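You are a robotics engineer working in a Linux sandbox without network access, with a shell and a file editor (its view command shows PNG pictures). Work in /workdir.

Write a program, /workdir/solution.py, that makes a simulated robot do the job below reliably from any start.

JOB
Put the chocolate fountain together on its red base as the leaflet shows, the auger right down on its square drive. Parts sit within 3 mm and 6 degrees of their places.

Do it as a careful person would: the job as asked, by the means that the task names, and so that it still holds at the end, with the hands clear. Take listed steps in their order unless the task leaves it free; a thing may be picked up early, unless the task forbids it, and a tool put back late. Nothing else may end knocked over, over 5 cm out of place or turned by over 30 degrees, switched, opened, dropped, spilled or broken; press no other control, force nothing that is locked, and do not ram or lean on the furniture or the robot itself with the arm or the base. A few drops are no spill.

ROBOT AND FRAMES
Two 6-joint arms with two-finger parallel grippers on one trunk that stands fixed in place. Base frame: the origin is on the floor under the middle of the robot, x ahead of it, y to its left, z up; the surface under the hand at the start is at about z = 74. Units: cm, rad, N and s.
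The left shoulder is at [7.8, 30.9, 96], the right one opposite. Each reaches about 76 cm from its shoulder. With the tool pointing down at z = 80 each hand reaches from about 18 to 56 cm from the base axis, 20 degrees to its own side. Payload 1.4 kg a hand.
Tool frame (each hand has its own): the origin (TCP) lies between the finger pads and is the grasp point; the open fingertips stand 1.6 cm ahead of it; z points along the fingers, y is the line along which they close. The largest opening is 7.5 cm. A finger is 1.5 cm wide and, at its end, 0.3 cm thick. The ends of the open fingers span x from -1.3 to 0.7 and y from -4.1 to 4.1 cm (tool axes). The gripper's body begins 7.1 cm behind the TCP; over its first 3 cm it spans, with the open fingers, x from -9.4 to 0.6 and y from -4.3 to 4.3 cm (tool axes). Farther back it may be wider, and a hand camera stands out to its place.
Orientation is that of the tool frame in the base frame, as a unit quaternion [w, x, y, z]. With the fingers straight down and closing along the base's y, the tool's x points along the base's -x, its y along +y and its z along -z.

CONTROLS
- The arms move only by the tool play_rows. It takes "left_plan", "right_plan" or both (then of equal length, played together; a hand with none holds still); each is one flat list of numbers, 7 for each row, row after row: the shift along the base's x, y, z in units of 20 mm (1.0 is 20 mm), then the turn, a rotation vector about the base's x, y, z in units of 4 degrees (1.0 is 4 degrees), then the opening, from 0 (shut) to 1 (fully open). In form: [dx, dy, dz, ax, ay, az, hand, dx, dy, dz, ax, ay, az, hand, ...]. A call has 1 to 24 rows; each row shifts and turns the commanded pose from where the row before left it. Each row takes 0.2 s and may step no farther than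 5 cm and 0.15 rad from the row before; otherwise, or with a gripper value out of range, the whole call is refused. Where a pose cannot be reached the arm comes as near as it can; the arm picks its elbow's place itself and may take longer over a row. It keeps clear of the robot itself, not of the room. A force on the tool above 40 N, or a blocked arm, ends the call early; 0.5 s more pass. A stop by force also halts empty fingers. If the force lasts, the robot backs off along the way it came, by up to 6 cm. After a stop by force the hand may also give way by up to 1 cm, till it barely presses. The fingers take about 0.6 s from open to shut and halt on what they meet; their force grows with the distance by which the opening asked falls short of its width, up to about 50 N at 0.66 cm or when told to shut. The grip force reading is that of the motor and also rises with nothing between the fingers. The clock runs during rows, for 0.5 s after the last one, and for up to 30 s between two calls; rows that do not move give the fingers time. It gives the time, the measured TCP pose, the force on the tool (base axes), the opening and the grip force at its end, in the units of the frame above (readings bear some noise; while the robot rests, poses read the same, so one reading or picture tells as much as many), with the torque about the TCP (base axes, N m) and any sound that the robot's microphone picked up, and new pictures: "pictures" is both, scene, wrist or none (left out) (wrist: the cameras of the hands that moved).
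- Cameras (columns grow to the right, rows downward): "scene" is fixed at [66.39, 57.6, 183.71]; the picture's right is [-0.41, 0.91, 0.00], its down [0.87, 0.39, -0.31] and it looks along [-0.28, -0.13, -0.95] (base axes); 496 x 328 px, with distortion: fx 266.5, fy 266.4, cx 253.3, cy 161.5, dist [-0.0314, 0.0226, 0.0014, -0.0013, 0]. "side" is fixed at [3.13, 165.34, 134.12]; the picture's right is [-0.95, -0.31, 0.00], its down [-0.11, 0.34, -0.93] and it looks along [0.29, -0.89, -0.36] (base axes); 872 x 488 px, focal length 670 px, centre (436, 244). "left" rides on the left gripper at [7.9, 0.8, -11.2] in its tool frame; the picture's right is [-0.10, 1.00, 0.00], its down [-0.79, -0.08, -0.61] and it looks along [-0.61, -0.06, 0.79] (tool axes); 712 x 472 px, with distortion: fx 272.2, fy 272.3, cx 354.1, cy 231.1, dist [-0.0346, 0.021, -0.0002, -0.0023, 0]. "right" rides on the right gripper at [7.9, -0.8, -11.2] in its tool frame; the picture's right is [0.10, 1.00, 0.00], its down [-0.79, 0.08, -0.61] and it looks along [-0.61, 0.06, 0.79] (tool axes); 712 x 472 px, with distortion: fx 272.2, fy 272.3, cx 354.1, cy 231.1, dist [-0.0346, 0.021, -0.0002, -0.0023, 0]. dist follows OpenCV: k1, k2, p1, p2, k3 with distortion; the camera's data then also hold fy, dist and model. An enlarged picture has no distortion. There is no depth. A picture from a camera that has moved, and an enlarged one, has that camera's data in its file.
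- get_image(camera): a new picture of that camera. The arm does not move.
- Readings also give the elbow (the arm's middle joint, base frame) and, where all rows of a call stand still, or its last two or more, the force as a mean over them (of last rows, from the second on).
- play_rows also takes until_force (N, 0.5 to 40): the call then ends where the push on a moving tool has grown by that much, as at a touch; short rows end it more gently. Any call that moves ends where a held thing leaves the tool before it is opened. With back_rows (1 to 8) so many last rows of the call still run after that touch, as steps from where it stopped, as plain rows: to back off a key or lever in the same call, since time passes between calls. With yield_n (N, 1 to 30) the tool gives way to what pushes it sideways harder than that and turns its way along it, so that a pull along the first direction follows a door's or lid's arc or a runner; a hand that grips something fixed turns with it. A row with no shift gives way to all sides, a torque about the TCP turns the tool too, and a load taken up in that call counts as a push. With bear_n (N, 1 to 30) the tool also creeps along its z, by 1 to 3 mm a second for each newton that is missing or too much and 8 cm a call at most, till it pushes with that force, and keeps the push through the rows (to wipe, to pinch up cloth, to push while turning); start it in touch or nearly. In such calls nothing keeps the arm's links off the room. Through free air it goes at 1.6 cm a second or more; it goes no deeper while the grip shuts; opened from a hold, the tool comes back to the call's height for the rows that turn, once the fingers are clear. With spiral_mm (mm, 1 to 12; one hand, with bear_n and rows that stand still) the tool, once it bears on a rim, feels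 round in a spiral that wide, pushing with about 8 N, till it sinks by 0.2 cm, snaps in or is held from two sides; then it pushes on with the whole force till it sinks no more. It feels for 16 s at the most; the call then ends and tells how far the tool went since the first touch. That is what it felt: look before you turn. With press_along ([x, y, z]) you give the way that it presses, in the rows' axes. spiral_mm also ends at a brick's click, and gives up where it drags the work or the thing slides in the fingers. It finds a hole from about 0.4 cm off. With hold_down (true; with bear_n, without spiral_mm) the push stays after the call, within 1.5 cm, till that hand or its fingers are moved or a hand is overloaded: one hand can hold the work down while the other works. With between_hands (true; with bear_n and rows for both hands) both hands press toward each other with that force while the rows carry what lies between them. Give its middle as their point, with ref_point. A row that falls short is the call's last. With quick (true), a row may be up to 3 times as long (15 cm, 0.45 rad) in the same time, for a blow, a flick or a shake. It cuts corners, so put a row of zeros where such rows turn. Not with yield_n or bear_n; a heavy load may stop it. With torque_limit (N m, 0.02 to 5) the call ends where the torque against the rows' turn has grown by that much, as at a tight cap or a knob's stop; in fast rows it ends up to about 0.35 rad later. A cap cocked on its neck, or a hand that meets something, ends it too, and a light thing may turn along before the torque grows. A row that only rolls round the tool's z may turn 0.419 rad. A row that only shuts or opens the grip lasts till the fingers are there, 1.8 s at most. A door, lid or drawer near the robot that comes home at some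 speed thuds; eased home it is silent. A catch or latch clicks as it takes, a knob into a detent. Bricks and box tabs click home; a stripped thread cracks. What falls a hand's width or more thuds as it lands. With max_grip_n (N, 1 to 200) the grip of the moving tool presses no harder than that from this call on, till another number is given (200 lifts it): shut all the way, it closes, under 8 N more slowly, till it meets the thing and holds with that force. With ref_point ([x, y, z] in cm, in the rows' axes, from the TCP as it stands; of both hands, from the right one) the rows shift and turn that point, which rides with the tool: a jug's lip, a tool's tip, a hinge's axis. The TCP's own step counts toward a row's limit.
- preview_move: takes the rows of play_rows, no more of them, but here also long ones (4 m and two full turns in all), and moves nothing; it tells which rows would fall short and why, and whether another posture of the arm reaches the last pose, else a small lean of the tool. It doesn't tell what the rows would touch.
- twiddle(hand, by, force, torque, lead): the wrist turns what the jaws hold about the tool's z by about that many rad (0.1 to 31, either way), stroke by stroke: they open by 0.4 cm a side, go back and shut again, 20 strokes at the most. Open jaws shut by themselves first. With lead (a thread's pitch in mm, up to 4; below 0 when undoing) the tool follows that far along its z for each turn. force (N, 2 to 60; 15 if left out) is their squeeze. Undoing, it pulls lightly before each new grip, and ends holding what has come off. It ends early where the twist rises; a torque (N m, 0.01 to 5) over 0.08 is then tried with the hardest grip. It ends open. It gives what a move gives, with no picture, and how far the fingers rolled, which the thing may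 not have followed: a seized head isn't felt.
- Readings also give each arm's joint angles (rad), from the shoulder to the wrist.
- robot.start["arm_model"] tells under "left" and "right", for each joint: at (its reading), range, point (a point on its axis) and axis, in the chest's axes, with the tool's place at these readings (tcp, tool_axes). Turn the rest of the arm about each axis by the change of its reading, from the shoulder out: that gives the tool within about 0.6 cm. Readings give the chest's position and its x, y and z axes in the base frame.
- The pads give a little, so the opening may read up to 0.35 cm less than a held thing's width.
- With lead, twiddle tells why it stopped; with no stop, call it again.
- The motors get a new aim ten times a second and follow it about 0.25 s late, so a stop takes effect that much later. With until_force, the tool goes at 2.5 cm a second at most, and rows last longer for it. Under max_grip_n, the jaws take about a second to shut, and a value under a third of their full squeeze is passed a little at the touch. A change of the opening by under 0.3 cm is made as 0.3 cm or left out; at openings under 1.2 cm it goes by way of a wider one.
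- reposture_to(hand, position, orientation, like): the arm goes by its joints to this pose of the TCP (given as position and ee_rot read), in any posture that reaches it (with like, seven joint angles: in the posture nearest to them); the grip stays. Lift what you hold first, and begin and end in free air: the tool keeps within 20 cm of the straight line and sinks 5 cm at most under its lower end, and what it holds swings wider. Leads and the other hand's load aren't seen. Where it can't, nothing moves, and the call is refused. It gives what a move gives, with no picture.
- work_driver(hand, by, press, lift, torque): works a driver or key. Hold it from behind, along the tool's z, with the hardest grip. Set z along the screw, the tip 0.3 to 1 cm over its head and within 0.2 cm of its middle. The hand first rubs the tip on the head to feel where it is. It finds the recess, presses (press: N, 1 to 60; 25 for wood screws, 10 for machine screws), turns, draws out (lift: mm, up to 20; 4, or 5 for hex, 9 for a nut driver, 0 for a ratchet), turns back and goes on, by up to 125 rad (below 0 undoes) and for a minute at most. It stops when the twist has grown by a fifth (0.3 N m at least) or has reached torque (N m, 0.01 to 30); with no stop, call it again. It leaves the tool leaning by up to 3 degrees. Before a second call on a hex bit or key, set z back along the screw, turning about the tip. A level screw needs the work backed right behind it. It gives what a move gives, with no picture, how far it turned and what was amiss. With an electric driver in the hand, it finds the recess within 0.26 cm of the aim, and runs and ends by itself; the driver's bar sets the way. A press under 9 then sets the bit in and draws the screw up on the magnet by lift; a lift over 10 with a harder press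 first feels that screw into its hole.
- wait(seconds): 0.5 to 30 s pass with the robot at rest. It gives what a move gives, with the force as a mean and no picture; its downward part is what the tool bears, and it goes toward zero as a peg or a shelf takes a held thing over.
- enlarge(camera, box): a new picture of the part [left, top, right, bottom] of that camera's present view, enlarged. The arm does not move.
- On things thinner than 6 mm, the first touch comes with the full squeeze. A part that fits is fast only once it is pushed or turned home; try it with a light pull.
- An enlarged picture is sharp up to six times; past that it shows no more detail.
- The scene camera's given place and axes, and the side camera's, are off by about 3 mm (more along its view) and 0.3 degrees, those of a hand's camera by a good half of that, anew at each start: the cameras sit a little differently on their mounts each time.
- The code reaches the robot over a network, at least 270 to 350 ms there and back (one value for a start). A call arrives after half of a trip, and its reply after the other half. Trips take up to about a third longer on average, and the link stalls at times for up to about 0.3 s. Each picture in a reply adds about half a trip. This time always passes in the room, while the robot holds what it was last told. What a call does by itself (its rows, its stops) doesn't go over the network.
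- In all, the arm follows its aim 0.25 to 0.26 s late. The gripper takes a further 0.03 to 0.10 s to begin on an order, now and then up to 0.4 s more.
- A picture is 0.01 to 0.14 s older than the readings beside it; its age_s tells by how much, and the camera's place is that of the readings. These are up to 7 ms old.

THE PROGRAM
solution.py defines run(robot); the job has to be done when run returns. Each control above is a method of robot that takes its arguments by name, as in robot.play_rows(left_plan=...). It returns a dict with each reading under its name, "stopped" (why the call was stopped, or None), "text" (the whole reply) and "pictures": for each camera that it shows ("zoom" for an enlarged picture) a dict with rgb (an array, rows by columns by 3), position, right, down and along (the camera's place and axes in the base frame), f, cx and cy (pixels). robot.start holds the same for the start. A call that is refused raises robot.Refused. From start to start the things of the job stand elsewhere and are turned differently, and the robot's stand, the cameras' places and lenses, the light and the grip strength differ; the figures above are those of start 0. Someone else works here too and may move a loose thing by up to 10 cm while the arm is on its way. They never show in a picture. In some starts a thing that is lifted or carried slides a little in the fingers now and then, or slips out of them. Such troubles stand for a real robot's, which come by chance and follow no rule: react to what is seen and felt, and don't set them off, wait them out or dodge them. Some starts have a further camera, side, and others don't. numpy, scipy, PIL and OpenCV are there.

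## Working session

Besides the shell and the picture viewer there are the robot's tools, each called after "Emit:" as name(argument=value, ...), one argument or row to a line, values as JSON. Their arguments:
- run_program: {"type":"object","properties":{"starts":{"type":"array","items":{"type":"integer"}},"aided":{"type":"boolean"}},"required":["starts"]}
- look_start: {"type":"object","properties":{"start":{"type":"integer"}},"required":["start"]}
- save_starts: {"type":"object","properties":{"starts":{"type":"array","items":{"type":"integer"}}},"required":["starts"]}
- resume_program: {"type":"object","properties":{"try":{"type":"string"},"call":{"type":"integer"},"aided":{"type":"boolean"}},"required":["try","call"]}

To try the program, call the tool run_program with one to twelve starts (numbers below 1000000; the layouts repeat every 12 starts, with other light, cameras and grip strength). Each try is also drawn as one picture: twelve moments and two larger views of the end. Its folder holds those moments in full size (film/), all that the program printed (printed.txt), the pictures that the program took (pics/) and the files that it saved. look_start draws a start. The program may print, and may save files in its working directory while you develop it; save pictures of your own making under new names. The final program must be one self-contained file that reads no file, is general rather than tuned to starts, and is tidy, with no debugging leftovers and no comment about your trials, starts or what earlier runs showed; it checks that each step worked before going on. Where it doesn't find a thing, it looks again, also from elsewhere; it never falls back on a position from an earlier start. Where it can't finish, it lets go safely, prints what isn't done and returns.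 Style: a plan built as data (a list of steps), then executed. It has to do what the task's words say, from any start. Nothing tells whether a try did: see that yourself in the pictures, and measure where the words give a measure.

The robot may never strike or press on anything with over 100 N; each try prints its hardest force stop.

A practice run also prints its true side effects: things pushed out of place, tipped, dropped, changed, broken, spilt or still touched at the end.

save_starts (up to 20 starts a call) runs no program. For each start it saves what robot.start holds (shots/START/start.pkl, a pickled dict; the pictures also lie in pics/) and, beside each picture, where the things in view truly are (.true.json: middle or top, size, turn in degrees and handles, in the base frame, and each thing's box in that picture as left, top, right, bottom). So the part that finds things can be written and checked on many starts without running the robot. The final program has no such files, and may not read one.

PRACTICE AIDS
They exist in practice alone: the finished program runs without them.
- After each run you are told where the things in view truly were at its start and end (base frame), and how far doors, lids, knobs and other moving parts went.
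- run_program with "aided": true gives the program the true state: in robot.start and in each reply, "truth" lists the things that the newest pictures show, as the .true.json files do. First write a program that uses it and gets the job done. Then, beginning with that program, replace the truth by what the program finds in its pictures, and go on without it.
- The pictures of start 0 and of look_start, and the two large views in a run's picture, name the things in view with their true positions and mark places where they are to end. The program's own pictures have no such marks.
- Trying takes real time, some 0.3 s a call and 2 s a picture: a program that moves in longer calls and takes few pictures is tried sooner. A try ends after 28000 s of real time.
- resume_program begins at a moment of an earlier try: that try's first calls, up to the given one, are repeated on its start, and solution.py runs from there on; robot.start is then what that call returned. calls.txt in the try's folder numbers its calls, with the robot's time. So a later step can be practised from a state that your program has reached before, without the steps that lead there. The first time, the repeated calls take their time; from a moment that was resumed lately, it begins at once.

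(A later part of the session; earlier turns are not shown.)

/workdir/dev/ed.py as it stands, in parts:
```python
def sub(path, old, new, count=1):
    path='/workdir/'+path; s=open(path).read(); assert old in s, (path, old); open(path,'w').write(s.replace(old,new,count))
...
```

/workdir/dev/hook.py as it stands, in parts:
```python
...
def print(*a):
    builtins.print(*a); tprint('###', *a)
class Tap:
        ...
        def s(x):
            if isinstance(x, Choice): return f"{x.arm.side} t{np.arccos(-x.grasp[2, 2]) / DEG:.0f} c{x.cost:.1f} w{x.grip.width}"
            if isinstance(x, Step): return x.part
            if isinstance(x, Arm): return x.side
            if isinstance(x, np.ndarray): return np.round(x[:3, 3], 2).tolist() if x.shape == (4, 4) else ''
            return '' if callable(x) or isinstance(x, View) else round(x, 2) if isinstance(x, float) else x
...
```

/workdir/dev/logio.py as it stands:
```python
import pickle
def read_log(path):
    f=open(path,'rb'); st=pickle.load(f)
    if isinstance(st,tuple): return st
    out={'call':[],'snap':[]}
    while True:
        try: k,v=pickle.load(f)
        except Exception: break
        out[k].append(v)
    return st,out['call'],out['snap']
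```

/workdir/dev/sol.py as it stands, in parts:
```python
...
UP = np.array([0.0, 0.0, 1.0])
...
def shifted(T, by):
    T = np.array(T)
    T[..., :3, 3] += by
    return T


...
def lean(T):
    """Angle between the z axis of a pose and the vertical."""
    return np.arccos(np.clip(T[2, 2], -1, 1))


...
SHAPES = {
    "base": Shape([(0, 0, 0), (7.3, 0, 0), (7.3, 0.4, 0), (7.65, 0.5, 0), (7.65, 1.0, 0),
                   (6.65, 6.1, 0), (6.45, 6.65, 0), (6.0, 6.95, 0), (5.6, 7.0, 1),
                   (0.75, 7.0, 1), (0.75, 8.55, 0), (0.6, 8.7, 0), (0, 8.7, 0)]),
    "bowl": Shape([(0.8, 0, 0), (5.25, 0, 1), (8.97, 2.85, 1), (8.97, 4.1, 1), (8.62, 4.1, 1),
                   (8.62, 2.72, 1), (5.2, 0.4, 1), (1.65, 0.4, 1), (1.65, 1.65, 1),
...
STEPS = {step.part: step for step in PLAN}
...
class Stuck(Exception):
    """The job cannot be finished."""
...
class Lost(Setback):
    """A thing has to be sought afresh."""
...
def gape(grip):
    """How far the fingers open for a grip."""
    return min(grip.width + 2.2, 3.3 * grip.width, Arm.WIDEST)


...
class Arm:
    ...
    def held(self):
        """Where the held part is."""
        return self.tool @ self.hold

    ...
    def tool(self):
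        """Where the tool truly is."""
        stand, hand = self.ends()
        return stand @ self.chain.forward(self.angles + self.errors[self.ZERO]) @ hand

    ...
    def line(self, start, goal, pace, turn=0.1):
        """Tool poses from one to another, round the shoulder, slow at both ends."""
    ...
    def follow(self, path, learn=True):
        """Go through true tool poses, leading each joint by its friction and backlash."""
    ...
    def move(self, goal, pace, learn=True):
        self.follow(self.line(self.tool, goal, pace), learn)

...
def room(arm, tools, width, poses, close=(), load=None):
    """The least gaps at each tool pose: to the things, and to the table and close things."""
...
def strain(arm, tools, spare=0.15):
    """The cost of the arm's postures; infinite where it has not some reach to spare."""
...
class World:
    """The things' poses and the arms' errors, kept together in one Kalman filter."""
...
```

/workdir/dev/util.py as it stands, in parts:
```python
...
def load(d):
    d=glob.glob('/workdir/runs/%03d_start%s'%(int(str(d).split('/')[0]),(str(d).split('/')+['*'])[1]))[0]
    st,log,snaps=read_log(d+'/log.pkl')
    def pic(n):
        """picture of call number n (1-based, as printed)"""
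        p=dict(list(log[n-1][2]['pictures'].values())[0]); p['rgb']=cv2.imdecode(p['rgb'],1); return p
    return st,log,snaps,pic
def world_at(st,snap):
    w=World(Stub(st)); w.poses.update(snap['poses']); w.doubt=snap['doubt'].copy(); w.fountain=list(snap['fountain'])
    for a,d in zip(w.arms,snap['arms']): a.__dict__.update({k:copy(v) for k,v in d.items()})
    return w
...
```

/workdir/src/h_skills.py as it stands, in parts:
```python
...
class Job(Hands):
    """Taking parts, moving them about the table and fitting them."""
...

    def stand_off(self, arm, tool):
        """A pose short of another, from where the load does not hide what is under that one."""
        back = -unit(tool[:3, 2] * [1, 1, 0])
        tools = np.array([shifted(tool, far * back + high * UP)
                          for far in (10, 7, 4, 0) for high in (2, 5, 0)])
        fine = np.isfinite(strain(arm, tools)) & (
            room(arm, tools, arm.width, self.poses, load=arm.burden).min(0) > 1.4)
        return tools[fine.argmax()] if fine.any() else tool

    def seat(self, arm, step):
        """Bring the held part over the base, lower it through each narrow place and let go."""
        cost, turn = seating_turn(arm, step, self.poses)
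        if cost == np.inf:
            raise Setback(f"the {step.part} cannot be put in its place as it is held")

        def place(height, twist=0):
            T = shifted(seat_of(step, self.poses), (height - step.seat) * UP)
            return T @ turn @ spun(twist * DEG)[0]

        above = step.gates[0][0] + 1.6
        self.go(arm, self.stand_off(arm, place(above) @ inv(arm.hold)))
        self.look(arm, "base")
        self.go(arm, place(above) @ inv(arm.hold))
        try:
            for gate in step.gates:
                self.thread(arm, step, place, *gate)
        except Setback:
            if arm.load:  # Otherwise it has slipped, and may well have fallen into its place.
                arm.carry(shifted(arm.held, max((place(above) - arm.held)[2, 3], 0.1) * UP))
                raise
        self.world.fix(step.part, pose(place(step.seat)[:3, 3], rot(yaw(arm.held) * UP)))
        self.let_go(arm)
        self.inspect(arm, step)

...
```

Emit:
run_program(
  starts=[60,61,62,63,64,65,66,67,164,69,70,71],
  aided=true,
)

```text
start 60: the program ran to its end; ended at 1236 s after 671 calls; force stops 0; side effects: fountain tower on the floor; picture: runs/021_start60/film.png
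truly, at the start (base frame, cm): fountain base middle [38.1, 51.8, 79.1], turned -83.0 degrees; fountain bowl middle [35.5, 72.9, 76.1], turned -176.0 degrees; fountain auger middle [27.3, 23.1, 83.2], turned -87.0 degrees; fountain tower middle [22.8, 52.8, 81.7], turned -172.0 degrees; large fountain tier middle [40.7, 34.6, 75.6], turned -90.0 degrees; middle fountain tier middle [48.8, 14.4, 75.6], turned -132.0 degrees; small fountain tier middle [58.2, 49.8, 75.6], turned -110.0 degrees; fountain crown middle [52.2, 83.7, 75.3], turned -61.0 degrees; peg board middle [27.0, 28.1, 75.1], turned -87.0 degrees
truly, at the end (base frame, cm): fountain base middle [38.1, 51.8, 79.1], turned -83.0 degrees; fountain bowl middle [38.5, 51.9, 83.1], turned 161.0 degrees; fountain auger middle [38.5, 51.9, 91.0], turned 7.0 degrees; fountain tower middle [-54.7, 8.9, 2.2], turned 149.0 degrees; large fountain tier middle [40.7, 34.6, 75.6], turned -90.0 degrees; middle fountain tier middle [48.8, 14.4, 75.6], turned -132.0 degrees; small fountain tier middle [58.2, 49.8, 75.6], turned -110.0 degrees; fountain crown middle [52.7, 39.6, 75.3], turned -53.0 degrees; press barrel middle [28.5, -66.0, 79.0], turned -90.0 degrees
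INJECTED drop auger 121 [26.5, 26.4, 80.9]
auger: the auger is not where it was
INJECTED drop tower 198 [25.3, 50.8, 83.4]
tower: the tower is not where it was
tower: the tower cannot be taken as it seems to lie
Not fitted: tower, large, middle, small, crown (cannot find the tower)
real 2839s calls 671 cpu 510 {'play_rows': 582, 'get_image': 113, 'enlarge': 1049, 'wait': 80}

start 61: the program ran to its end; ended at 314 s after 181 calls; force stops 0; side effects: none; picture: runs/021_start61/film.png
truly, at the start (base frame, cm): fountain base middle [39.4, 45.4, 79.1], turned -92.0 degrees; fountain bowl middle [30.4, 72.4, 76.1], turned -60.0 degrees; fountain auger middle [29.4, 15.2, 83.2], turned -85.0 degrees; fountain tower middle [26.4, 44.2, 81.7], turned -3.0 degrees; large fountain tier middle [47.8, 27.0, 75.6], turned -76.0 degrees; middle fountain tier middle [43.0, 4.1, 75.6], turned 27.0 degrees; small fountain tier middle [52.1, 60.4, 75.6], turned -82.0 degrees; fountain crown middle [54.1, 41.2, 75.3], turned 168.0 degrees; peg board middle [28.9, 20.1, 75.1], turned -85.0 degrees
truly, at the end (base frame, cm): fountain base middle [39.4, 45.4, 79.1], turned -92.0 degrees; fountain bowl middle [39.9, 45.4, 83.1], turned -95.0 degrees; fountain auger middle [39.9, 45.4, 91.0], turned -3.0 degrees; fountain tower middle [39.9, 45.4, 89.1], turned -48.0 degrees; large fountain tier middle [47.8, 27.0, 75.6], turned -76.0 degrees; middle fountain tier middle [43.0, 4.1, 75.6], turned 27.0 degrees; small fountain tier middle [52.1, 60.4, 75.6], turned -82.0 degrees; fountain crown middle [54.1, 41.2, 75.3], turned 168.0 degrees; press barrel middle [28.5, -71.0, 79.0], turned -90.0 degrees; barrel seal middle [28.5, -49.0, 74.2], turned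 -90.0 degrees
INJECTED drop tower 127 [26.3, 44.1, 79.2]
tower: the tower is not where it was
Not fitted: large, middle, small, crown (TEST ENDS: tower is on)
real 607s calls 181 cpu 45 {'play_rows': 337, 'get_image': 89, 'enlarge': 34, 'wait': 83}

start 62: the program ran to its end; ended at 1963 s after 774 calls; force stops 0; side effects: fountain auger on the floor; picture: runs/021_start62/film.png
truly, at the start (base frame, cm): fountain base middle [48.0, 9.7, 79.1], turned -132.0 degrees; fountain bowl middle [64.5, 26.2, 76.1], turned 38.0 degrees; fountain auger middle [22.9, -8.3, 83.2], turned -146.0 degrees; fountain tower middle [29.9, -6.7, 82.7], turned -142.0 degrees; large fountain tier middle [55.5, -18.7, 75.6], turned 54.0 degrees; middle fountain tier middle [36.3, -24.3, 75.6], turned -126.0 degrees; small fountain tier middle [64.1, -6.4, 75.6], turned -42.0 degrees; fountain crown middle [76.1, 10.3, 75.3], turned 43.0 degrees; peg board middle [27.0, -5.4, 75.1], turned -146.0 degrees
truly, at the end (base frame, cm): fountain base middle [48.0, 9.7, 79.1], turned -132.0 degrees; fountain bowl middle [48.3, 9.4, 83.1], turned 13.0 degrees; fountain auger middle [29.9, 27.9, 1.1], turned -126.0 degrees; fountain tower middle [29.9, -6.7, 82.7], turned -142.0 degrees; large fountain tier middle [55.5, -18.7, 75.6], turned 54.0 degrees; middle fountain tier middle [36.3, -24.3, 75.6], turned -126.0 degrees; small fountain tier middle [64.1, -6.4, 75.6], turned -42.0 degrees; fountain crown middle [53.6, -5.3, 75.3], turned 60.0 degrees; star die middle [-18.0, -66.8, 77.1], turned -135.0 degrees; leaflet middle [-1.5, -93.2, 87.3], turned -135.0 degrees; parts block middle [-21.6, -70.4, 75.5], turned -135.0 degrees
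INJECTED drop auger 126 [24.1, -0.0, 82.9]
auger: the auger is not where it was
auger: the auger cannot be taken as it seems to lie
Not fitted: auger, tower, large, middle, small, crown (cannot find the auger)
real 4361s calls 774 cpu 1301 {'play_rows': 560, 'get_image': 102, 'enlarge': 1700, 'wait': 72}

start 63: the program ran to its end; ended at 884 s after 489 calls; force stops 0; side effects: fountain tower on the floor; picture: runs/021_start63/film.png
truly, at the start (base frame, cm): fountain base middle [51.5, 6.5, 79.1], turned -137.0 degrees; fountain bowl middle [66.6, 25.4, 76.1], turned -53.0 degrees; fountain auger middle [25.8, -5.8, 83.2], turned -138.0 degrees; fountain tower middle [43.3, 17.0, 81.7], turned -29.0 degrees; large fountain tier middle [41.3, -15.1, 75.6], turned -130.0 degrees; middle fountain tier middle [34.6, -35.8, 75.6], turned -20.0 degrees; small fountain tier middle [66.3, -7.0, 75.6], turned 131.0 degrees; fountain crown middle [72.9, 3.8, 75.3], turned 77.0 degrees; peg board middle [29.5, -2.5, 75.1], turned -138.0 degrees
truly, at the end (base frame, cm): fountain base middle [51.5, 6.5, 79.1], turned -137.0 degrees; fountain bowl middle [51.8, 6.2, 83.1], turned -75.0 degrees; fountain auger middle [51.8, 6.2, 91.0], turned -133.0 degrees; fountain tower middle [2.3, 49.0, 2.2], turned -144.0 degrees; large fountain tier middle [41.3, -15.1, 75.6], turned -130.0 degrees; middle fountain tier middle [34.6, -35.8, 75.6], turned -20.0 degrees; small fountain tier middle [66.3, -7.0, 75.6], turned 131.0 degrees; fountain crown middle [50.0, 21.1, 75.3], turned 50.0 degrees; star die middle [-18.0, -66.8, 77.1], turned -135.0 degrees; leaflet middle [-1.5, -93.2, 87.3], turned -135.0 degrees; parts block middle [-21.6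, -70.4, 75.5], turned -135.0 degrees
INJECTED drop tower 167 [42.2, 14.5, 87.7]
tower: the tower is not where it was
Not fitted: tower, large, middle, small, crown (cannot find the tower)
real 2249s calls 489 cpu 337 {'play_rows': 477, 'get_image': 98, 'enlarge': 783, 'wait': 82}

start 64: the program ran to its end; ended at 725 s after 306 calls; force stops 0; side effects: fountain auger is still touched; picture: runs/021_start64/film.png
truly, at the start (base frame, cm): fountain base middle [37.8, 45.4, 79.1], turned -86.0 degrees; fountain bowl middle [32.5, 70.1, 76.1], turned -86.0 degrees; fountain auger middle [29.2, 16.7, 83.2], turned -90.0 degrees; fountain tower middle [30.1, 22.1, 82.7], turned -106.0 degrees; large fountain tier middle [42.0, 28.0, 75.6], turned -91.0 degrees; middle fountain tier middle [56.9, 10.4, 75.6], turned 120.0 degrees; small fountain tier middle [57.9, 55.4, 75.6], turned -106.0 degrees; fountain crown middle [58.5, 71.1, 75.3], turned 85.0 degrees; peg board middle [29.2, 21.7, 75.1], turned -90.0 degrees
truly, at the end (base frame, cm): fountain base middle [37.8, 45.4, 79.1], turned -86.0 degrees; fountain bowl middle [38.3, 45.4, 83.1], turned -118.0 degrees; fountain auger middle [20.1, 16.5, 81.0], turned -90.0 degrees; fountain tower middle [30.0, 22.1, 82.7], turned -106.0 degrees; large fountain tier middle [42.0, 28.0, 75.6], turned -91.0 degrees; middle fountain tier middle [56.9, 10.4, 75.6], turned 120.0 degrees; small fountain tier middle [57.9, 55.4, 75.6], turned -106.0 degrees; fountain crown middle [58.5, 71.1, 75.3], turned 85.0 degrees; press barrel middle [28.5, -71.0, 79.0], turned -90.0 degrees; press piston middle [28.5, -60.0, 75.5], turned -90.0 degrees; barrel seal middle [28.5, -49.0, 74.2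], turned -90.0 degrees
INJECTED drop auger 93 [25.1, 17.7, 81.5]
auger: the auger is not where it was
Not fitted: auger, tower, large, middle, small, crown (cannot find the auger)
real 2332s calls 306 cpu 419 {'play_rows': 352, 'get_image': 68, 'enlarge': 914, 'wait': 49}

start 65: the program ran to its end; ended at 1092 s after 610 calls; force stops 0; side effects: fountain tower on the floor; picture: runs/021_start65/film.png
truly, at the start (base frame, cm): fountain base middle [51.1, 6.6, 79.1], turned -137.0 degrees; fountain bowl middle [64.0, 25.0, 76.1], turned -135.0 degrees; fountain auger middle [25.0, -8.8, 83.2], turned -144.0 degrees; fountain tower middle [37.3, 11.7, 81.7], turned -160.0 degrees; large fountain tier middle [49.6, -18.9, 75.6], turned -144.0 degrees; middle fountain tier middle [30.4, -26.8, 75.6], turned -23.0 degrees; small fountain tier middle [71.6, 8.7, 75.6], turned 52.0 degrees; fountain crown middle [59.9, -4.0, 75.3], turned -38.0 degrees; peg board middle [29.0, -5.9, 75.1], turned -144.0 degrees
truly, at the end (base frame, cm): fountain base middle [51.1, 6.6, 79.1], turned -137.0 degrees; fountain bowl middle [51.4, 6.3, 83.1], turned -166.0 degrees; fountain auger middle [51.4, 6.3, 91.0], turned -137.0 degrees; fountain tower middle [24.6, 22.9, 2.2], turned -76.0 degrees; large fountain tier middle [49.6, -18.9, 75.6], turned -144.0 degrees; middle fountain tier middle [30.4, -26.8, 75.6], turned -23.0 degrees; small fountain tier middle [71.6, 8.7, 75.6], turned 52.0 degrees; fountain crown middle [59.9, -4.0, 75.3], turned -38.0 degrees; star die middle [-18.0, -66.8, 77.1], turned -135.0 degrees; leaflet middle [-1.5, -93.2, 87.3], turned -135.0 degrees; parts block middle [-21.6, -70.4, 75.5], turned -135.0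 degrees; barrel seal middle [-21.6, -54.8, 74.2], turned -135.0 degrees
INJECTED drop tower 145 [39.5, 11.0, 88.7]
tower: the tower is not where it was
tower: the tower cannot be taken as it seems to lie
Not fitted: tower, large, middle, small, crown (cannot find the tower)
real 2688s calls 610 cpu 404 {'play_rows': 605, 'get_image': 104, 'enlarge': 1023, 'wait': 84}

start 66: the program ran to its end; ended at 902 s after 525 calls; force stops 0; side effects: fountain tower on the floor; picture: runs/021_start66/film.png
truly, at the start (base frame, cm): fountain base middle [51.9, 10.7, 79.1], turned 39.0 degrees; fountain bowl middle [67.6, 28.7, 76.1], turned -38.0 degrees; fountain auger middle [27.9, -6.1, 83.2], turned -137.0 degrees; fountain tower middle [35.1, 4.7, 82.7], turned 51.0 degrees; large fountain tier middle [46.0, -13.8, 75.6], turned 53.0 degrees; middle fountain tier middle [32.3, -24.1, 75.6], turned -140.0 degrees; small fountain tier middle [66.8, -5.7, 75.6], turned -74.0 degrees; fountain crown middle [77.7, 12.2, 75.3], turned 136.0 degrees; peg board middle [31.6, -2.6, 75.1], turned -137.0 degrees
truly, at the end (base frame, cm): fountain base middle [51.9, 10.7, 79.1], turned 39.0 degrees; fountain bowl middle [51.7, 11.0, 83.1], turned -58.0 degrees; fountain auger middle [51.7, 11.0, 91.0], turned -143.0 degrees; fountain tower middle [29.0, 29.2, 2.2], turned -169.0 degrees; large fountain tier middle [46.0, -13.8, 75.6], turned 53.0 degrees; middle fountain tier middle [32.3, -24.1, 75.6], turned -140.0 degrees; small fountain tier middle [66.8, -5.7, 75.6], turned -74.0 degrees; fountain crown middle [59.2, -12.0, 75.3], turned 116.0 degrees; star die middle [-18.0, -66.8, 77.1], turned -135.0 degrees; leaflet middle [-1.5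, -93.2, 87.3], turned -135.0 degrees; parts block middle [-21.6, -70.4, 75.5], turned -135.0 degrees; barrel seal middle [-21.6, -54.8, 74.2], turned -135.0 degrees
INJECTED drop auger 127 [27.8, -0.2, 81.6]
auger: the auger is not where it was
INJECTED drop tower 204 [39.2, 9.2, 90.7]
tower: the tower is not where it was
Not fitted: tower, large, middle, small, crown (cannot find the tower)
real 2337s calls 525 cpu 335 {'play_rows': 553, 'get_image': 109, 'enlarge': 801, 'wait': 80}

start 67: the program ran to its end; ended at 1054 s after 719 calls; force stops 0; side effects: none; picture: runs/021_start67/film.png
truly, at the start (base frame, cm): fountain base middle [50.8, 9.1, 79.1], turned -153.0 degrees; fountain bowl middle [65.5, 29.1, 76.1], turned 169.0 degrees; fountain auger middle [25.7, -5.8, 83.2], turned -132.0 degrees; fountain tower middle [36.5, -10.5, 81.7], turned -136.0 degrees; large fountain tier middle [46.0, -18.9, 75.6], turned -39.0 degrees; middle fountain tier middle [31.0, -32.0, 75.6], turned -162.0 degrees; small fountain tier middle [69.0, -0.3, 75.6], turned -9.0 degrees; fountain crown middle [79.7, 19.5, 75.3], turned 136.0 degrees; peg board middle [29.1, -2.1, 75.1], turned -132.0 degrees
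truly, at the end (base frame, cm): fountain base middle [50.8, 9.1, 79.1], turned -153.0 degrees; fountain bowl middle [51.0, 8.7, 83.1], turned 144.0 degrees; fountain auger middle [51.0, 8.6, 91.0], turned -63.0 degrees; fountain tower middle [27.9, -4.4, 77.2], turned -119.0 degrees; large fountain tier middle [46.0, -18.9, 75.6], turned -39.0 degrees; middle fountain tier middle [31.0, -32.0, 75.6], turned -162.0 degrees; small fountain tier middle [69.0, -0.3, 75.6], turned -9.0 degrees; fountain crown middle [57.1, 26.5, 75.3], turned 104.0 degrees; leaflet middle [-1.5, -93.2, 87.3], turned -135.0 degrees; parts block middle [-21.6, -70.4, 75.5], turned -135.0 degrees; barrel seal middle [-21.6, -54.8, 74.2], turned -135.0 degrees
bowl: the crown is out of reach for that grasp
   STOPPED 104 stopped in row 6 (left hand): the held thing left the tool; the comman
auger: the crown is not where it was
INJECTED drop auger 160 [27.5, -2.3, 82.1]
auger: the auger is not where it was
INJECTED drop tower 233 [37.1, -6.0, 80.7]
tower: the tower is not where it was
tower: the tower cannot be taken as it seems to lie
tower: the tower cannot be taken as it seems to lie
tower: the tower cannot be taken as it seems to lie
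tower: the tower cannot be taken as it seems to lie
tower: the tower cannot be taken as it seems to lie
tower: the tower cannot be taken as it seems to lie
tower: the tower cannot be taken as it seems to lie
tower: the tower cannot be taken as it seems to lie
tower: the tower cannot be taken as it seems to lie
tower: the tower cannot be taken as it seems to lie
tower: the tower cannot be taken as it seems to lie
Not fitted: tower, large, middle, small, crown (too many setbacks)
real 2528s calls 719 cpu 334 {'play_rows': 585, 'get_image': 137, 'enlarge': 947, 'wait': 81}

start 164: the program ran to its end; ended at 485 s after 279 calls; force stops 0; side effects: none; picture: runs/021_start164/film.png
truly, at the start (base frame, cm): fountain base middle [46.9, 8.8, 79.1], turned -134.0 degrees; fountain bowl middle [65.7, 29.3, 76.1], turned 164.0 degrees; fountain auger middle [27.2, -6.2, 83.2], turned -164.0 degrees; fountain tower middle [33.1, -24.3, 76.2], turned 177.0 degrees; large fountain tier middle [54.5, -17.1, 75.6], turned 119.0 degrees; middle fountain tier middle [24.2, -22.1, 75.6], turned 136.0 degrees; small fountain tier middle [68.8, 2.8, 75.6], turned -6.0 degrees; fountain crown middle [79.8, 19.3, 75.3], turned -39.0 degrees; peg board middle [32.0, -4.9, 75.1], turned -164.0 degrees
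truly, at the end (base frame, cm): fountain base middle [46.9, 8.8, 79.1], turned -134.0 degrees; fountain bowl middle [47.2, 8.5, 83.1], turned 139.0 degrees; fountain auger middle [47.2, 8.5, 91.0], turned -134.0 degrees; fountain tower middle [47.2, 8.6, 89.1], turned 28.0 degrees; large fountain tier middle [54.5, -17.1, 75.6], turned 119.0 degrees; middle fountain tier middle [24.2, -22.1, 75.6], turned 136.0 degrees; small fountain tier middle [68.8, 2.8, 75.6], turned -6.0 degrees; fountain crown middle [62.0, 32.2, 75.3], turned 1.0 degrees; leaflet middle [-1.5, -93.2, 87.3], turned -135.0 degrees; parts block middle [-21.6, -70.4, 75.5], turned -135.0 degrees
bowl: the crown is out of reach for that grasp
INJECTED drop auger 157 [33.0, 0.6, 82.8]
auger: the auger is not where it was
Not fitted: large, middle, small, crown (TEST ENDS: tower is on)
real 958s calls 279 cpu 81 {'play_rows': 516, 'get_image': 111, 'enlarge': 80, 'wait': 104}

start 69: the program ran to its end; ended at 3186 s after 1840 calls; force stops 0; side effects: fountain tower on the floor; picture: runs/021_start69/film.png
truly, at the start (base frame, cm): fountain base middle [40.2, 46.8, 79.1], turned -85.0 degrees; fountain bowl middle [38.3, 78.7, 76.1], turned -77.0 degrees; fountain auger middle [33.2, 16.6, 83.2], turned -91.0 degrees; fountain tower middle [31.0, 23.3, 82.7], turned -71.0 degrees; large fountain tier middle [52.9, 27.9, 75.6], turned -117.0 degrees; middle fountain tier middle [53.1, 9.6, 75.6], turned -76.0 degrees; small fountain tier middle [58.9, 50.2, 75.6], turned -63.0 degrees; fountain crown middle [58.2, 78.1, 75.3], turned 77.0 degrees; peg board middle [33.3, 21.6, 75.1], turned -91.0 degrees
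truly, at the end (base frame, cm): fountain base middle [40.2, 46.8, 79.1], turned -85.0 degrees; fountain bowl middle [40.7, 46.9, 83.1], turned -107.0 degrees; fountain auger middle [40.6, 46.9, 91.0], turned 4.0 degrees; fountain tower middle [27.9, 25.7, 2.2], turned -165.0 degrees; large fountain tier middle [52.9, 27.9, 75.6], turned -117.0 degrees; middle fountain tier middle [53.1, 9.6, 75.6], turned -76.0 degrees; small fountain tier middle [58.9, 50.2, 75.6], turned -63.0 degrees; fountain crown middle [47.8, 66.3, 75.3], turned 131.0 degrees; press barrel middle [33.5, -71.0, 79.0], turned -90.0 degrees
bowl: the crown is out of reach for that grasp
INJECTED drop auger 134 [36.6, 20.0, 86.7]
auger: the auger is not where it was
INJECTED drop tower 204 [32.4, 27.7, 83.9]
tower: the tower is not where it was
tower: the tower cannot be taken as it seems to lie
tower: the tower cannot be taken as it seems to lie
tower: the tower cannot be taken as it seems to lie
tower: the tower cannot be taken as it seems to lie
tower: the tower cannot be taken as it seems to lie
tower: the tower is not where it was
tower: the tower is not where it was
tower: the tower is not where it was
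tower: the tower is not where it was
tower: the tower is not where it was
tower: the tower cannot be taken as it seems to lie
Not fitted: tower, large, middle, small, crown (too many setbacks)
real 6516s calls 1840 cpu 1307 {'play_rows': 1397, 'get_image': 196, 'enlarge': 3005, 'wait': 132}

start 70: the program ran to its end; ended at 908 s after 522 calls; force stops 0; side effects: fountain tower on the floor; picture: runs/021_start70/film.png
truly, at the start (base frame, cm): fountain base middle [51.1, 6.9, 79.1], turned -136.0 degrees; fountain bowl middle [63.6, 27.8, 76.1], turned -84.0 degrees; fountain auger middle [26.9, -7.4, 83.2], turned -160.0 degrees; fountain tower middle [41.0, 17.0, 81.7], turned 178.0 degrees; large fountain tier middle [48.6, -17.8, 75.6], turned 52.0 degrees; middle fountain tier middle [36.9, -30.7, 75.6], turned 127.0 degrees; small fountain tier middle [63.9, -3.8, 75.6], turned 174.0 degrees; fountain crown middle [73.0, 8.0, 75.3], turned -134.0 degrees; peg board middle [31.6, -5.7, 75.1], turned -160.0 degrees
truly, at the end (base frame, cm): fountain base middle [51.1, 6.9, 79.1], turned -136.0 degrees; fountain bowl middle [51.4, 6.6, 83.1], turned -109.0 degrees; fountain auger middle [51.4, 6.6, 91.0], turned -140.0 degrees; fountain tower middle [5.5, 37.8, 2.2], turned -118.0 degrees; large fountain tier middle [48.6, -17.8, 75.6], turned 52.0 degrees; middle fountain tier middle [36.9, -30.7, 75.6], turned 127.0 degrees; small fountain tier middle [63.9, -3.8, 75.6], turned 174.0 degrees; fountain crown middle [50.6, 23.9, 75.3], turned -170.0 degrees; star die middle [-18.0, -66.8, 77.1], turned -135.0 degrees; leaflet middle [-1.5, -93.2, 87.3], turned -135.0 degrees; parts block middle [-21.6, -70.4, 75.5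], turned -135.0 degrees
bowl: the crown is out of reach for that grasp
INJECTED drop auger 127 [32.4, -3.6, 81.3]
auger: the auger is not where it was
INJECTED drop tower 200 [41.5, 14.0, 89.0]
tower: the tower is not where it was
Not fitted: tower, large, middle, small, crown (cannot find the tower)
real 2339s calls 522 cpu 329 {'play_rows': 560, 'get_image': 110, 'enlarge': 790, 'wait': 87}

start 71: the program ran to its end; ended at 1153 s after 456 calls; force stops 0; side effects: fountain auger on the floor; picture: runs/021_start71/film.png
truly, at the start (base frame, cm): fountain base middle [53.6, 8.4, 79.1], turned 137.0 degrees; fountain bowl middle [69.0, 24.9, 76.1], turned -146.0 degrees; fountain auger middle [24.4, -9.0, 83.2], turned -134.0 degrees; fountain tower middle [34.1, 10.3, 81.7], turned -176.0 degrees; large fountain tier middle [51.6, -16.4, 75.6], turned -138.0 degrees; middle fountain tier middle [40.1, -26.7, 75.6], turned -126.0 degrees; small fountain tier middle [64.3, -7.7, 75.6], turned -155.0 degrees; fountain crown middle [71.4, 0.7, 75.3], turned -75.0 degrees; peg board middle [27.9, -5.4, 75.1], turned -134.0 degrees
truly, at the end (base frame, cm): fountain base middle [53.6, 8.4, 79.1], turned 137.0 degrees; fountain bowl middle [53.4, 8.1, 83.1], turned -156.0 degrees; fountain auger middle [19.4, 36.5, 1.1], turned 26.0 degrees; fountain tower middle [34.1, 10.3, 81.7], turned -176.0 degrees; large fountain tier middle [51.6, -16.4, 75.6], turned -138.0 degrees; middle fountain tier middle [40.1, -26.7, 75.6], turned -126.0 degrees; small fountain tier middle [64.3, -7.7, 75.6], turned -155.0 degrees; fountain crown middle [41.1, -7.3, 75.3], turned 8.0 degrees; star die middle [-18.0, -66.8, 77.1], turned -135.0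 degrees; leaflet middle [-1.5, -93.2, 87.3], turned -135.0 degrees; parts block middle [-21.6, -70.4, 75.5], turned -135.0 degrees
INJECTED drop auger 135 [28.9, -7.7, 79.9]
auger: the auger is not where it was
Not fitted: auger, tower, large, middle, small, crown (cannot find the auger)
real 2853s calls 456 cpu 668 {'play_rows': 426, 'get_image': 90, 'enlarge': 965, 'wait': 67}
```

```bash
cd /workdir && PYTHONPATH=dev python3 - <<'E'
from ed import *
sub('src/h_skills.py','''    def stand_off(self, arm, tool):''','''    def hoist(self, arm, height):
        """Lift the held part straight up toward a height, as far as the arm freely can."""
        tools = np.array([shifted(arm.tool, rise * UP)
                          for rise in np.arange(0, max(height - arm.held[2, 3], 1))])
        gaps = room(arm, tools, arm.width, self.poses, load=arm.burden).min(0)
        free = np.cumprod((strain(arm, tools) < 3) & (gaps >= min(gaps[0], 1.5))).sum()
        if free > 1:
            arm.move(tools[free - 1], 1.5)

    def stand_off(self, arm, tool):''')
sub('src/h_skills.py','''        above = step.gates[0][0] + 1.6
''','''        above = step.gates[0][0] + 1.6
        if SHAPES[step.part].height > 10 and lean(arm.held) < 0.5:
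            self.hoist(arm, place(above)[2, 3])
''')
E
cat > dev/drops2.py <<'E'

# ---- injected drops while hoisting
_rng = np.random.default_rng()
_DROP = {'auger', 'tower'} if _rng.random() < .6 else {'tower'}
_hoist = Job.hoist
def hoist(self, arm, height):
    if arm.load in _DROP:
        name = arm.load; _DROP.discard(name); goals = []
        arm.move = lambda goal, pace: goals.append(goal)
        _hoist(self, arm, height); del arm.move
        if not goals: print('NO HOIST', name); return
        path = arm.line(arm.tool, goals[0], 1.5); k = int(min(_rng.integers(2, 8), len(path) - 2))
        def play_rows(_p=self.world.robot.play_rows, **kw):
            (key, rows), = kw.items(); rows = np.reshape(rows, (-1, 7)); rows[max(k - 1, 0):, 6] = gape(arm.grip) / 7.5
            return _p(**{key: rows.ravel().tolist()})
        self.world.robot.play_rows = play_rows; arm.load = None
        arm.follow(path[:k + 2]); del self.world.robot.play_rows; arm.opening = gape(arm.grip)
        print('INJECTED drop', name, self.world.robot.n, np.round(arm.held[:3, 3], 1).tolist(), 'of', round(float((goals[0] @ arm.hold)[2, 3]), 1))
        raise Lost(name, arm.held)
    return _hoist(self, arm, height)
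Job.hoist = hoist
_carry_out = carry_out
def carry_out(job, steps):
    if steps[0].part == 'large': raise Stuck('TEST ENDS: tower is on')
    _carry_out(job, steps)
_survey = World.survey; _count = [0]
def survey(self, *a, **k):
    _count[0] += 1
    if _count[0] > 9: raise Stuck('TEST ENDS: long search')
    _survey(self, *a, **k)
World.survey = survey
E
python3 build.py dev/hook.py dev/drops2.py; cd dev; python3 - <<'E'
from util import *
for run in ['20/48','20/49','20/50','20/51','20/52','20/53','20/54','20/55','20/57','20/58','20/59']:
    st,log,snaps,pic=load(run); out=[]
    for name in ('auger','tower'):
        n0,side,snap=[s for s in snaps if any(a['load']==name for a in s[2]['arms'])][0]
        w=world_at(st,snap); a=[x for x in w.arms if x.load][0]
        j=Job.__new__(Job); j.world=w; j.arms=w.arms; j.poses=w.poses; goals=[]
        a.move=lambda g,p: goals.append(g)
        sol_h=Job.hoist
        import sol
        sol._hoist(j,a,74+STEPS[name].gates[0][0]+1.6)
        out.append((name,round(a.held[2,3],1),round((goals[0]@a.hold)[2,3],1) if goals else None, strain(a,a.tool[None]).round(1)))
    print(run,out)
E
```

```text
Traceback (most recent call last):
  File "<stdin>", line 11, in <module>
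AttributeError: module 'sol' has no attribute '_hoist'
```

```bash
cd /workdir/dev; cat > an57.py <<'E'
from util import *
for run in ['20/48','20/49','20/50','20/51','20/52','20/53','20/54','20/55','20/57','20/58','20/59']:
    st,log,snaps,pic=load(run); out=[]
    for name in ('auger','tower'):
        n0,side,snap=[s for s in snaps if any(a['load']==name for a in s[2]['arms'])][0]
        w=world_at(st,snap); a=[x for x in w.arms if x.load][0]
        j=Job.__new__(Job); j.world=w; j.arms=w.arms; j.poses=w.poses; goals=[]
        a.move=lambda g,p: goals.append(g)
        j.hoist(a,74+STEPS[name].gates[0][0]+1.6)
        out.append((name,float(round(a.held[2,3],1)),float(round((goals[0]@a.hold)[2,3],1)) if goals else None, strain(a,np.array([shifted(a.tool,z*UP) for z in (0,4,8,12,16)])).round(1).tolist()))
    print(run,out)
E
python3 an57.py
```

```text
20/48 [('auger', 77.6, 84.6, [0.3, 0.3, 0.4, 0.5, 0.7]), ('tower', 76.3, 100.3, [0.6, 0.6, 0.6, 0.6, 0.7])]
20/49 [('auger', 77.4, 85.4, [0.2, 0.2, 0.2, 0.2, 0.3]), ('tower', 76.1, 100.1, [0.6, 0.5, 0.5, 0.5, 0.5])]
20/50 [('auger', 77.6, 84.6, [0.2, 0.2, 0.2, 0.3, 0.5]), ('tower', 77.1, 100.1, [0.1, 0.1, 0.1, 0.1, 0.2])]
20/51 [('auger', 77.8, 84.8, [0.3, 0.3, 0.3, 0.4, 0.4]), ('tower', 76.0, 100.0, [0.2, 0.2, 0.2, 0.1, 0.1])]
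20/52 [('auger', 77.6, 84.6, [0.4, 0.5, 0.5, 0.6, 1.0]), ('tower', 77.2, 100.2, [0.6, 0.6, 0.5, 0.6, 0.6])]
20/53 [('auger', 77.5, 85.5, [0.2, 0.2, 0.3, 0.4, 0.6]), ('tower', 76.3, 100.3, [0.2, 0.2, 0.2, 0.1, 0.1])]
20/54 [('auger', 77.6, 85.6, [0.3, 0.3, 0.4, 0.5, 0.8]), ('tower', 77.2, 100.2, [0.2, 0.2, 0.1, 0.1, 0.2])]
20/55 [('auger', 77.3, 85.3, [0.2, 0.2, 0.3, 0.4, 0.6]), ('tower', 75.6, 100.6, [0.1, 0.1, 0.2, 0.2, 0.2])]
20/57 [('auger', 77.5, 85.5, [0.2, 0.3, 0.3, 0.4, 0.5]), ('tower', 77.4, 100.4, [0.6, 0.5, 0.5, 0.5, 0.5])]
20/58 [('auger', 77.6, 84.6, [0.1, 0.2, 0.2, 0.2, 0.3]), ('tower', 76.0, 100.0, [0.2, 0.2, 0.2, 0.2, 0.1])]
20/59 [('auger', 77.7, 84.7, [0.3, 0.3, 0.4, 0.5, 0.9]), ('tower', 76.4, 100.4, [0.2, 0.2, 0.2, 0.2, 0.2])]
```

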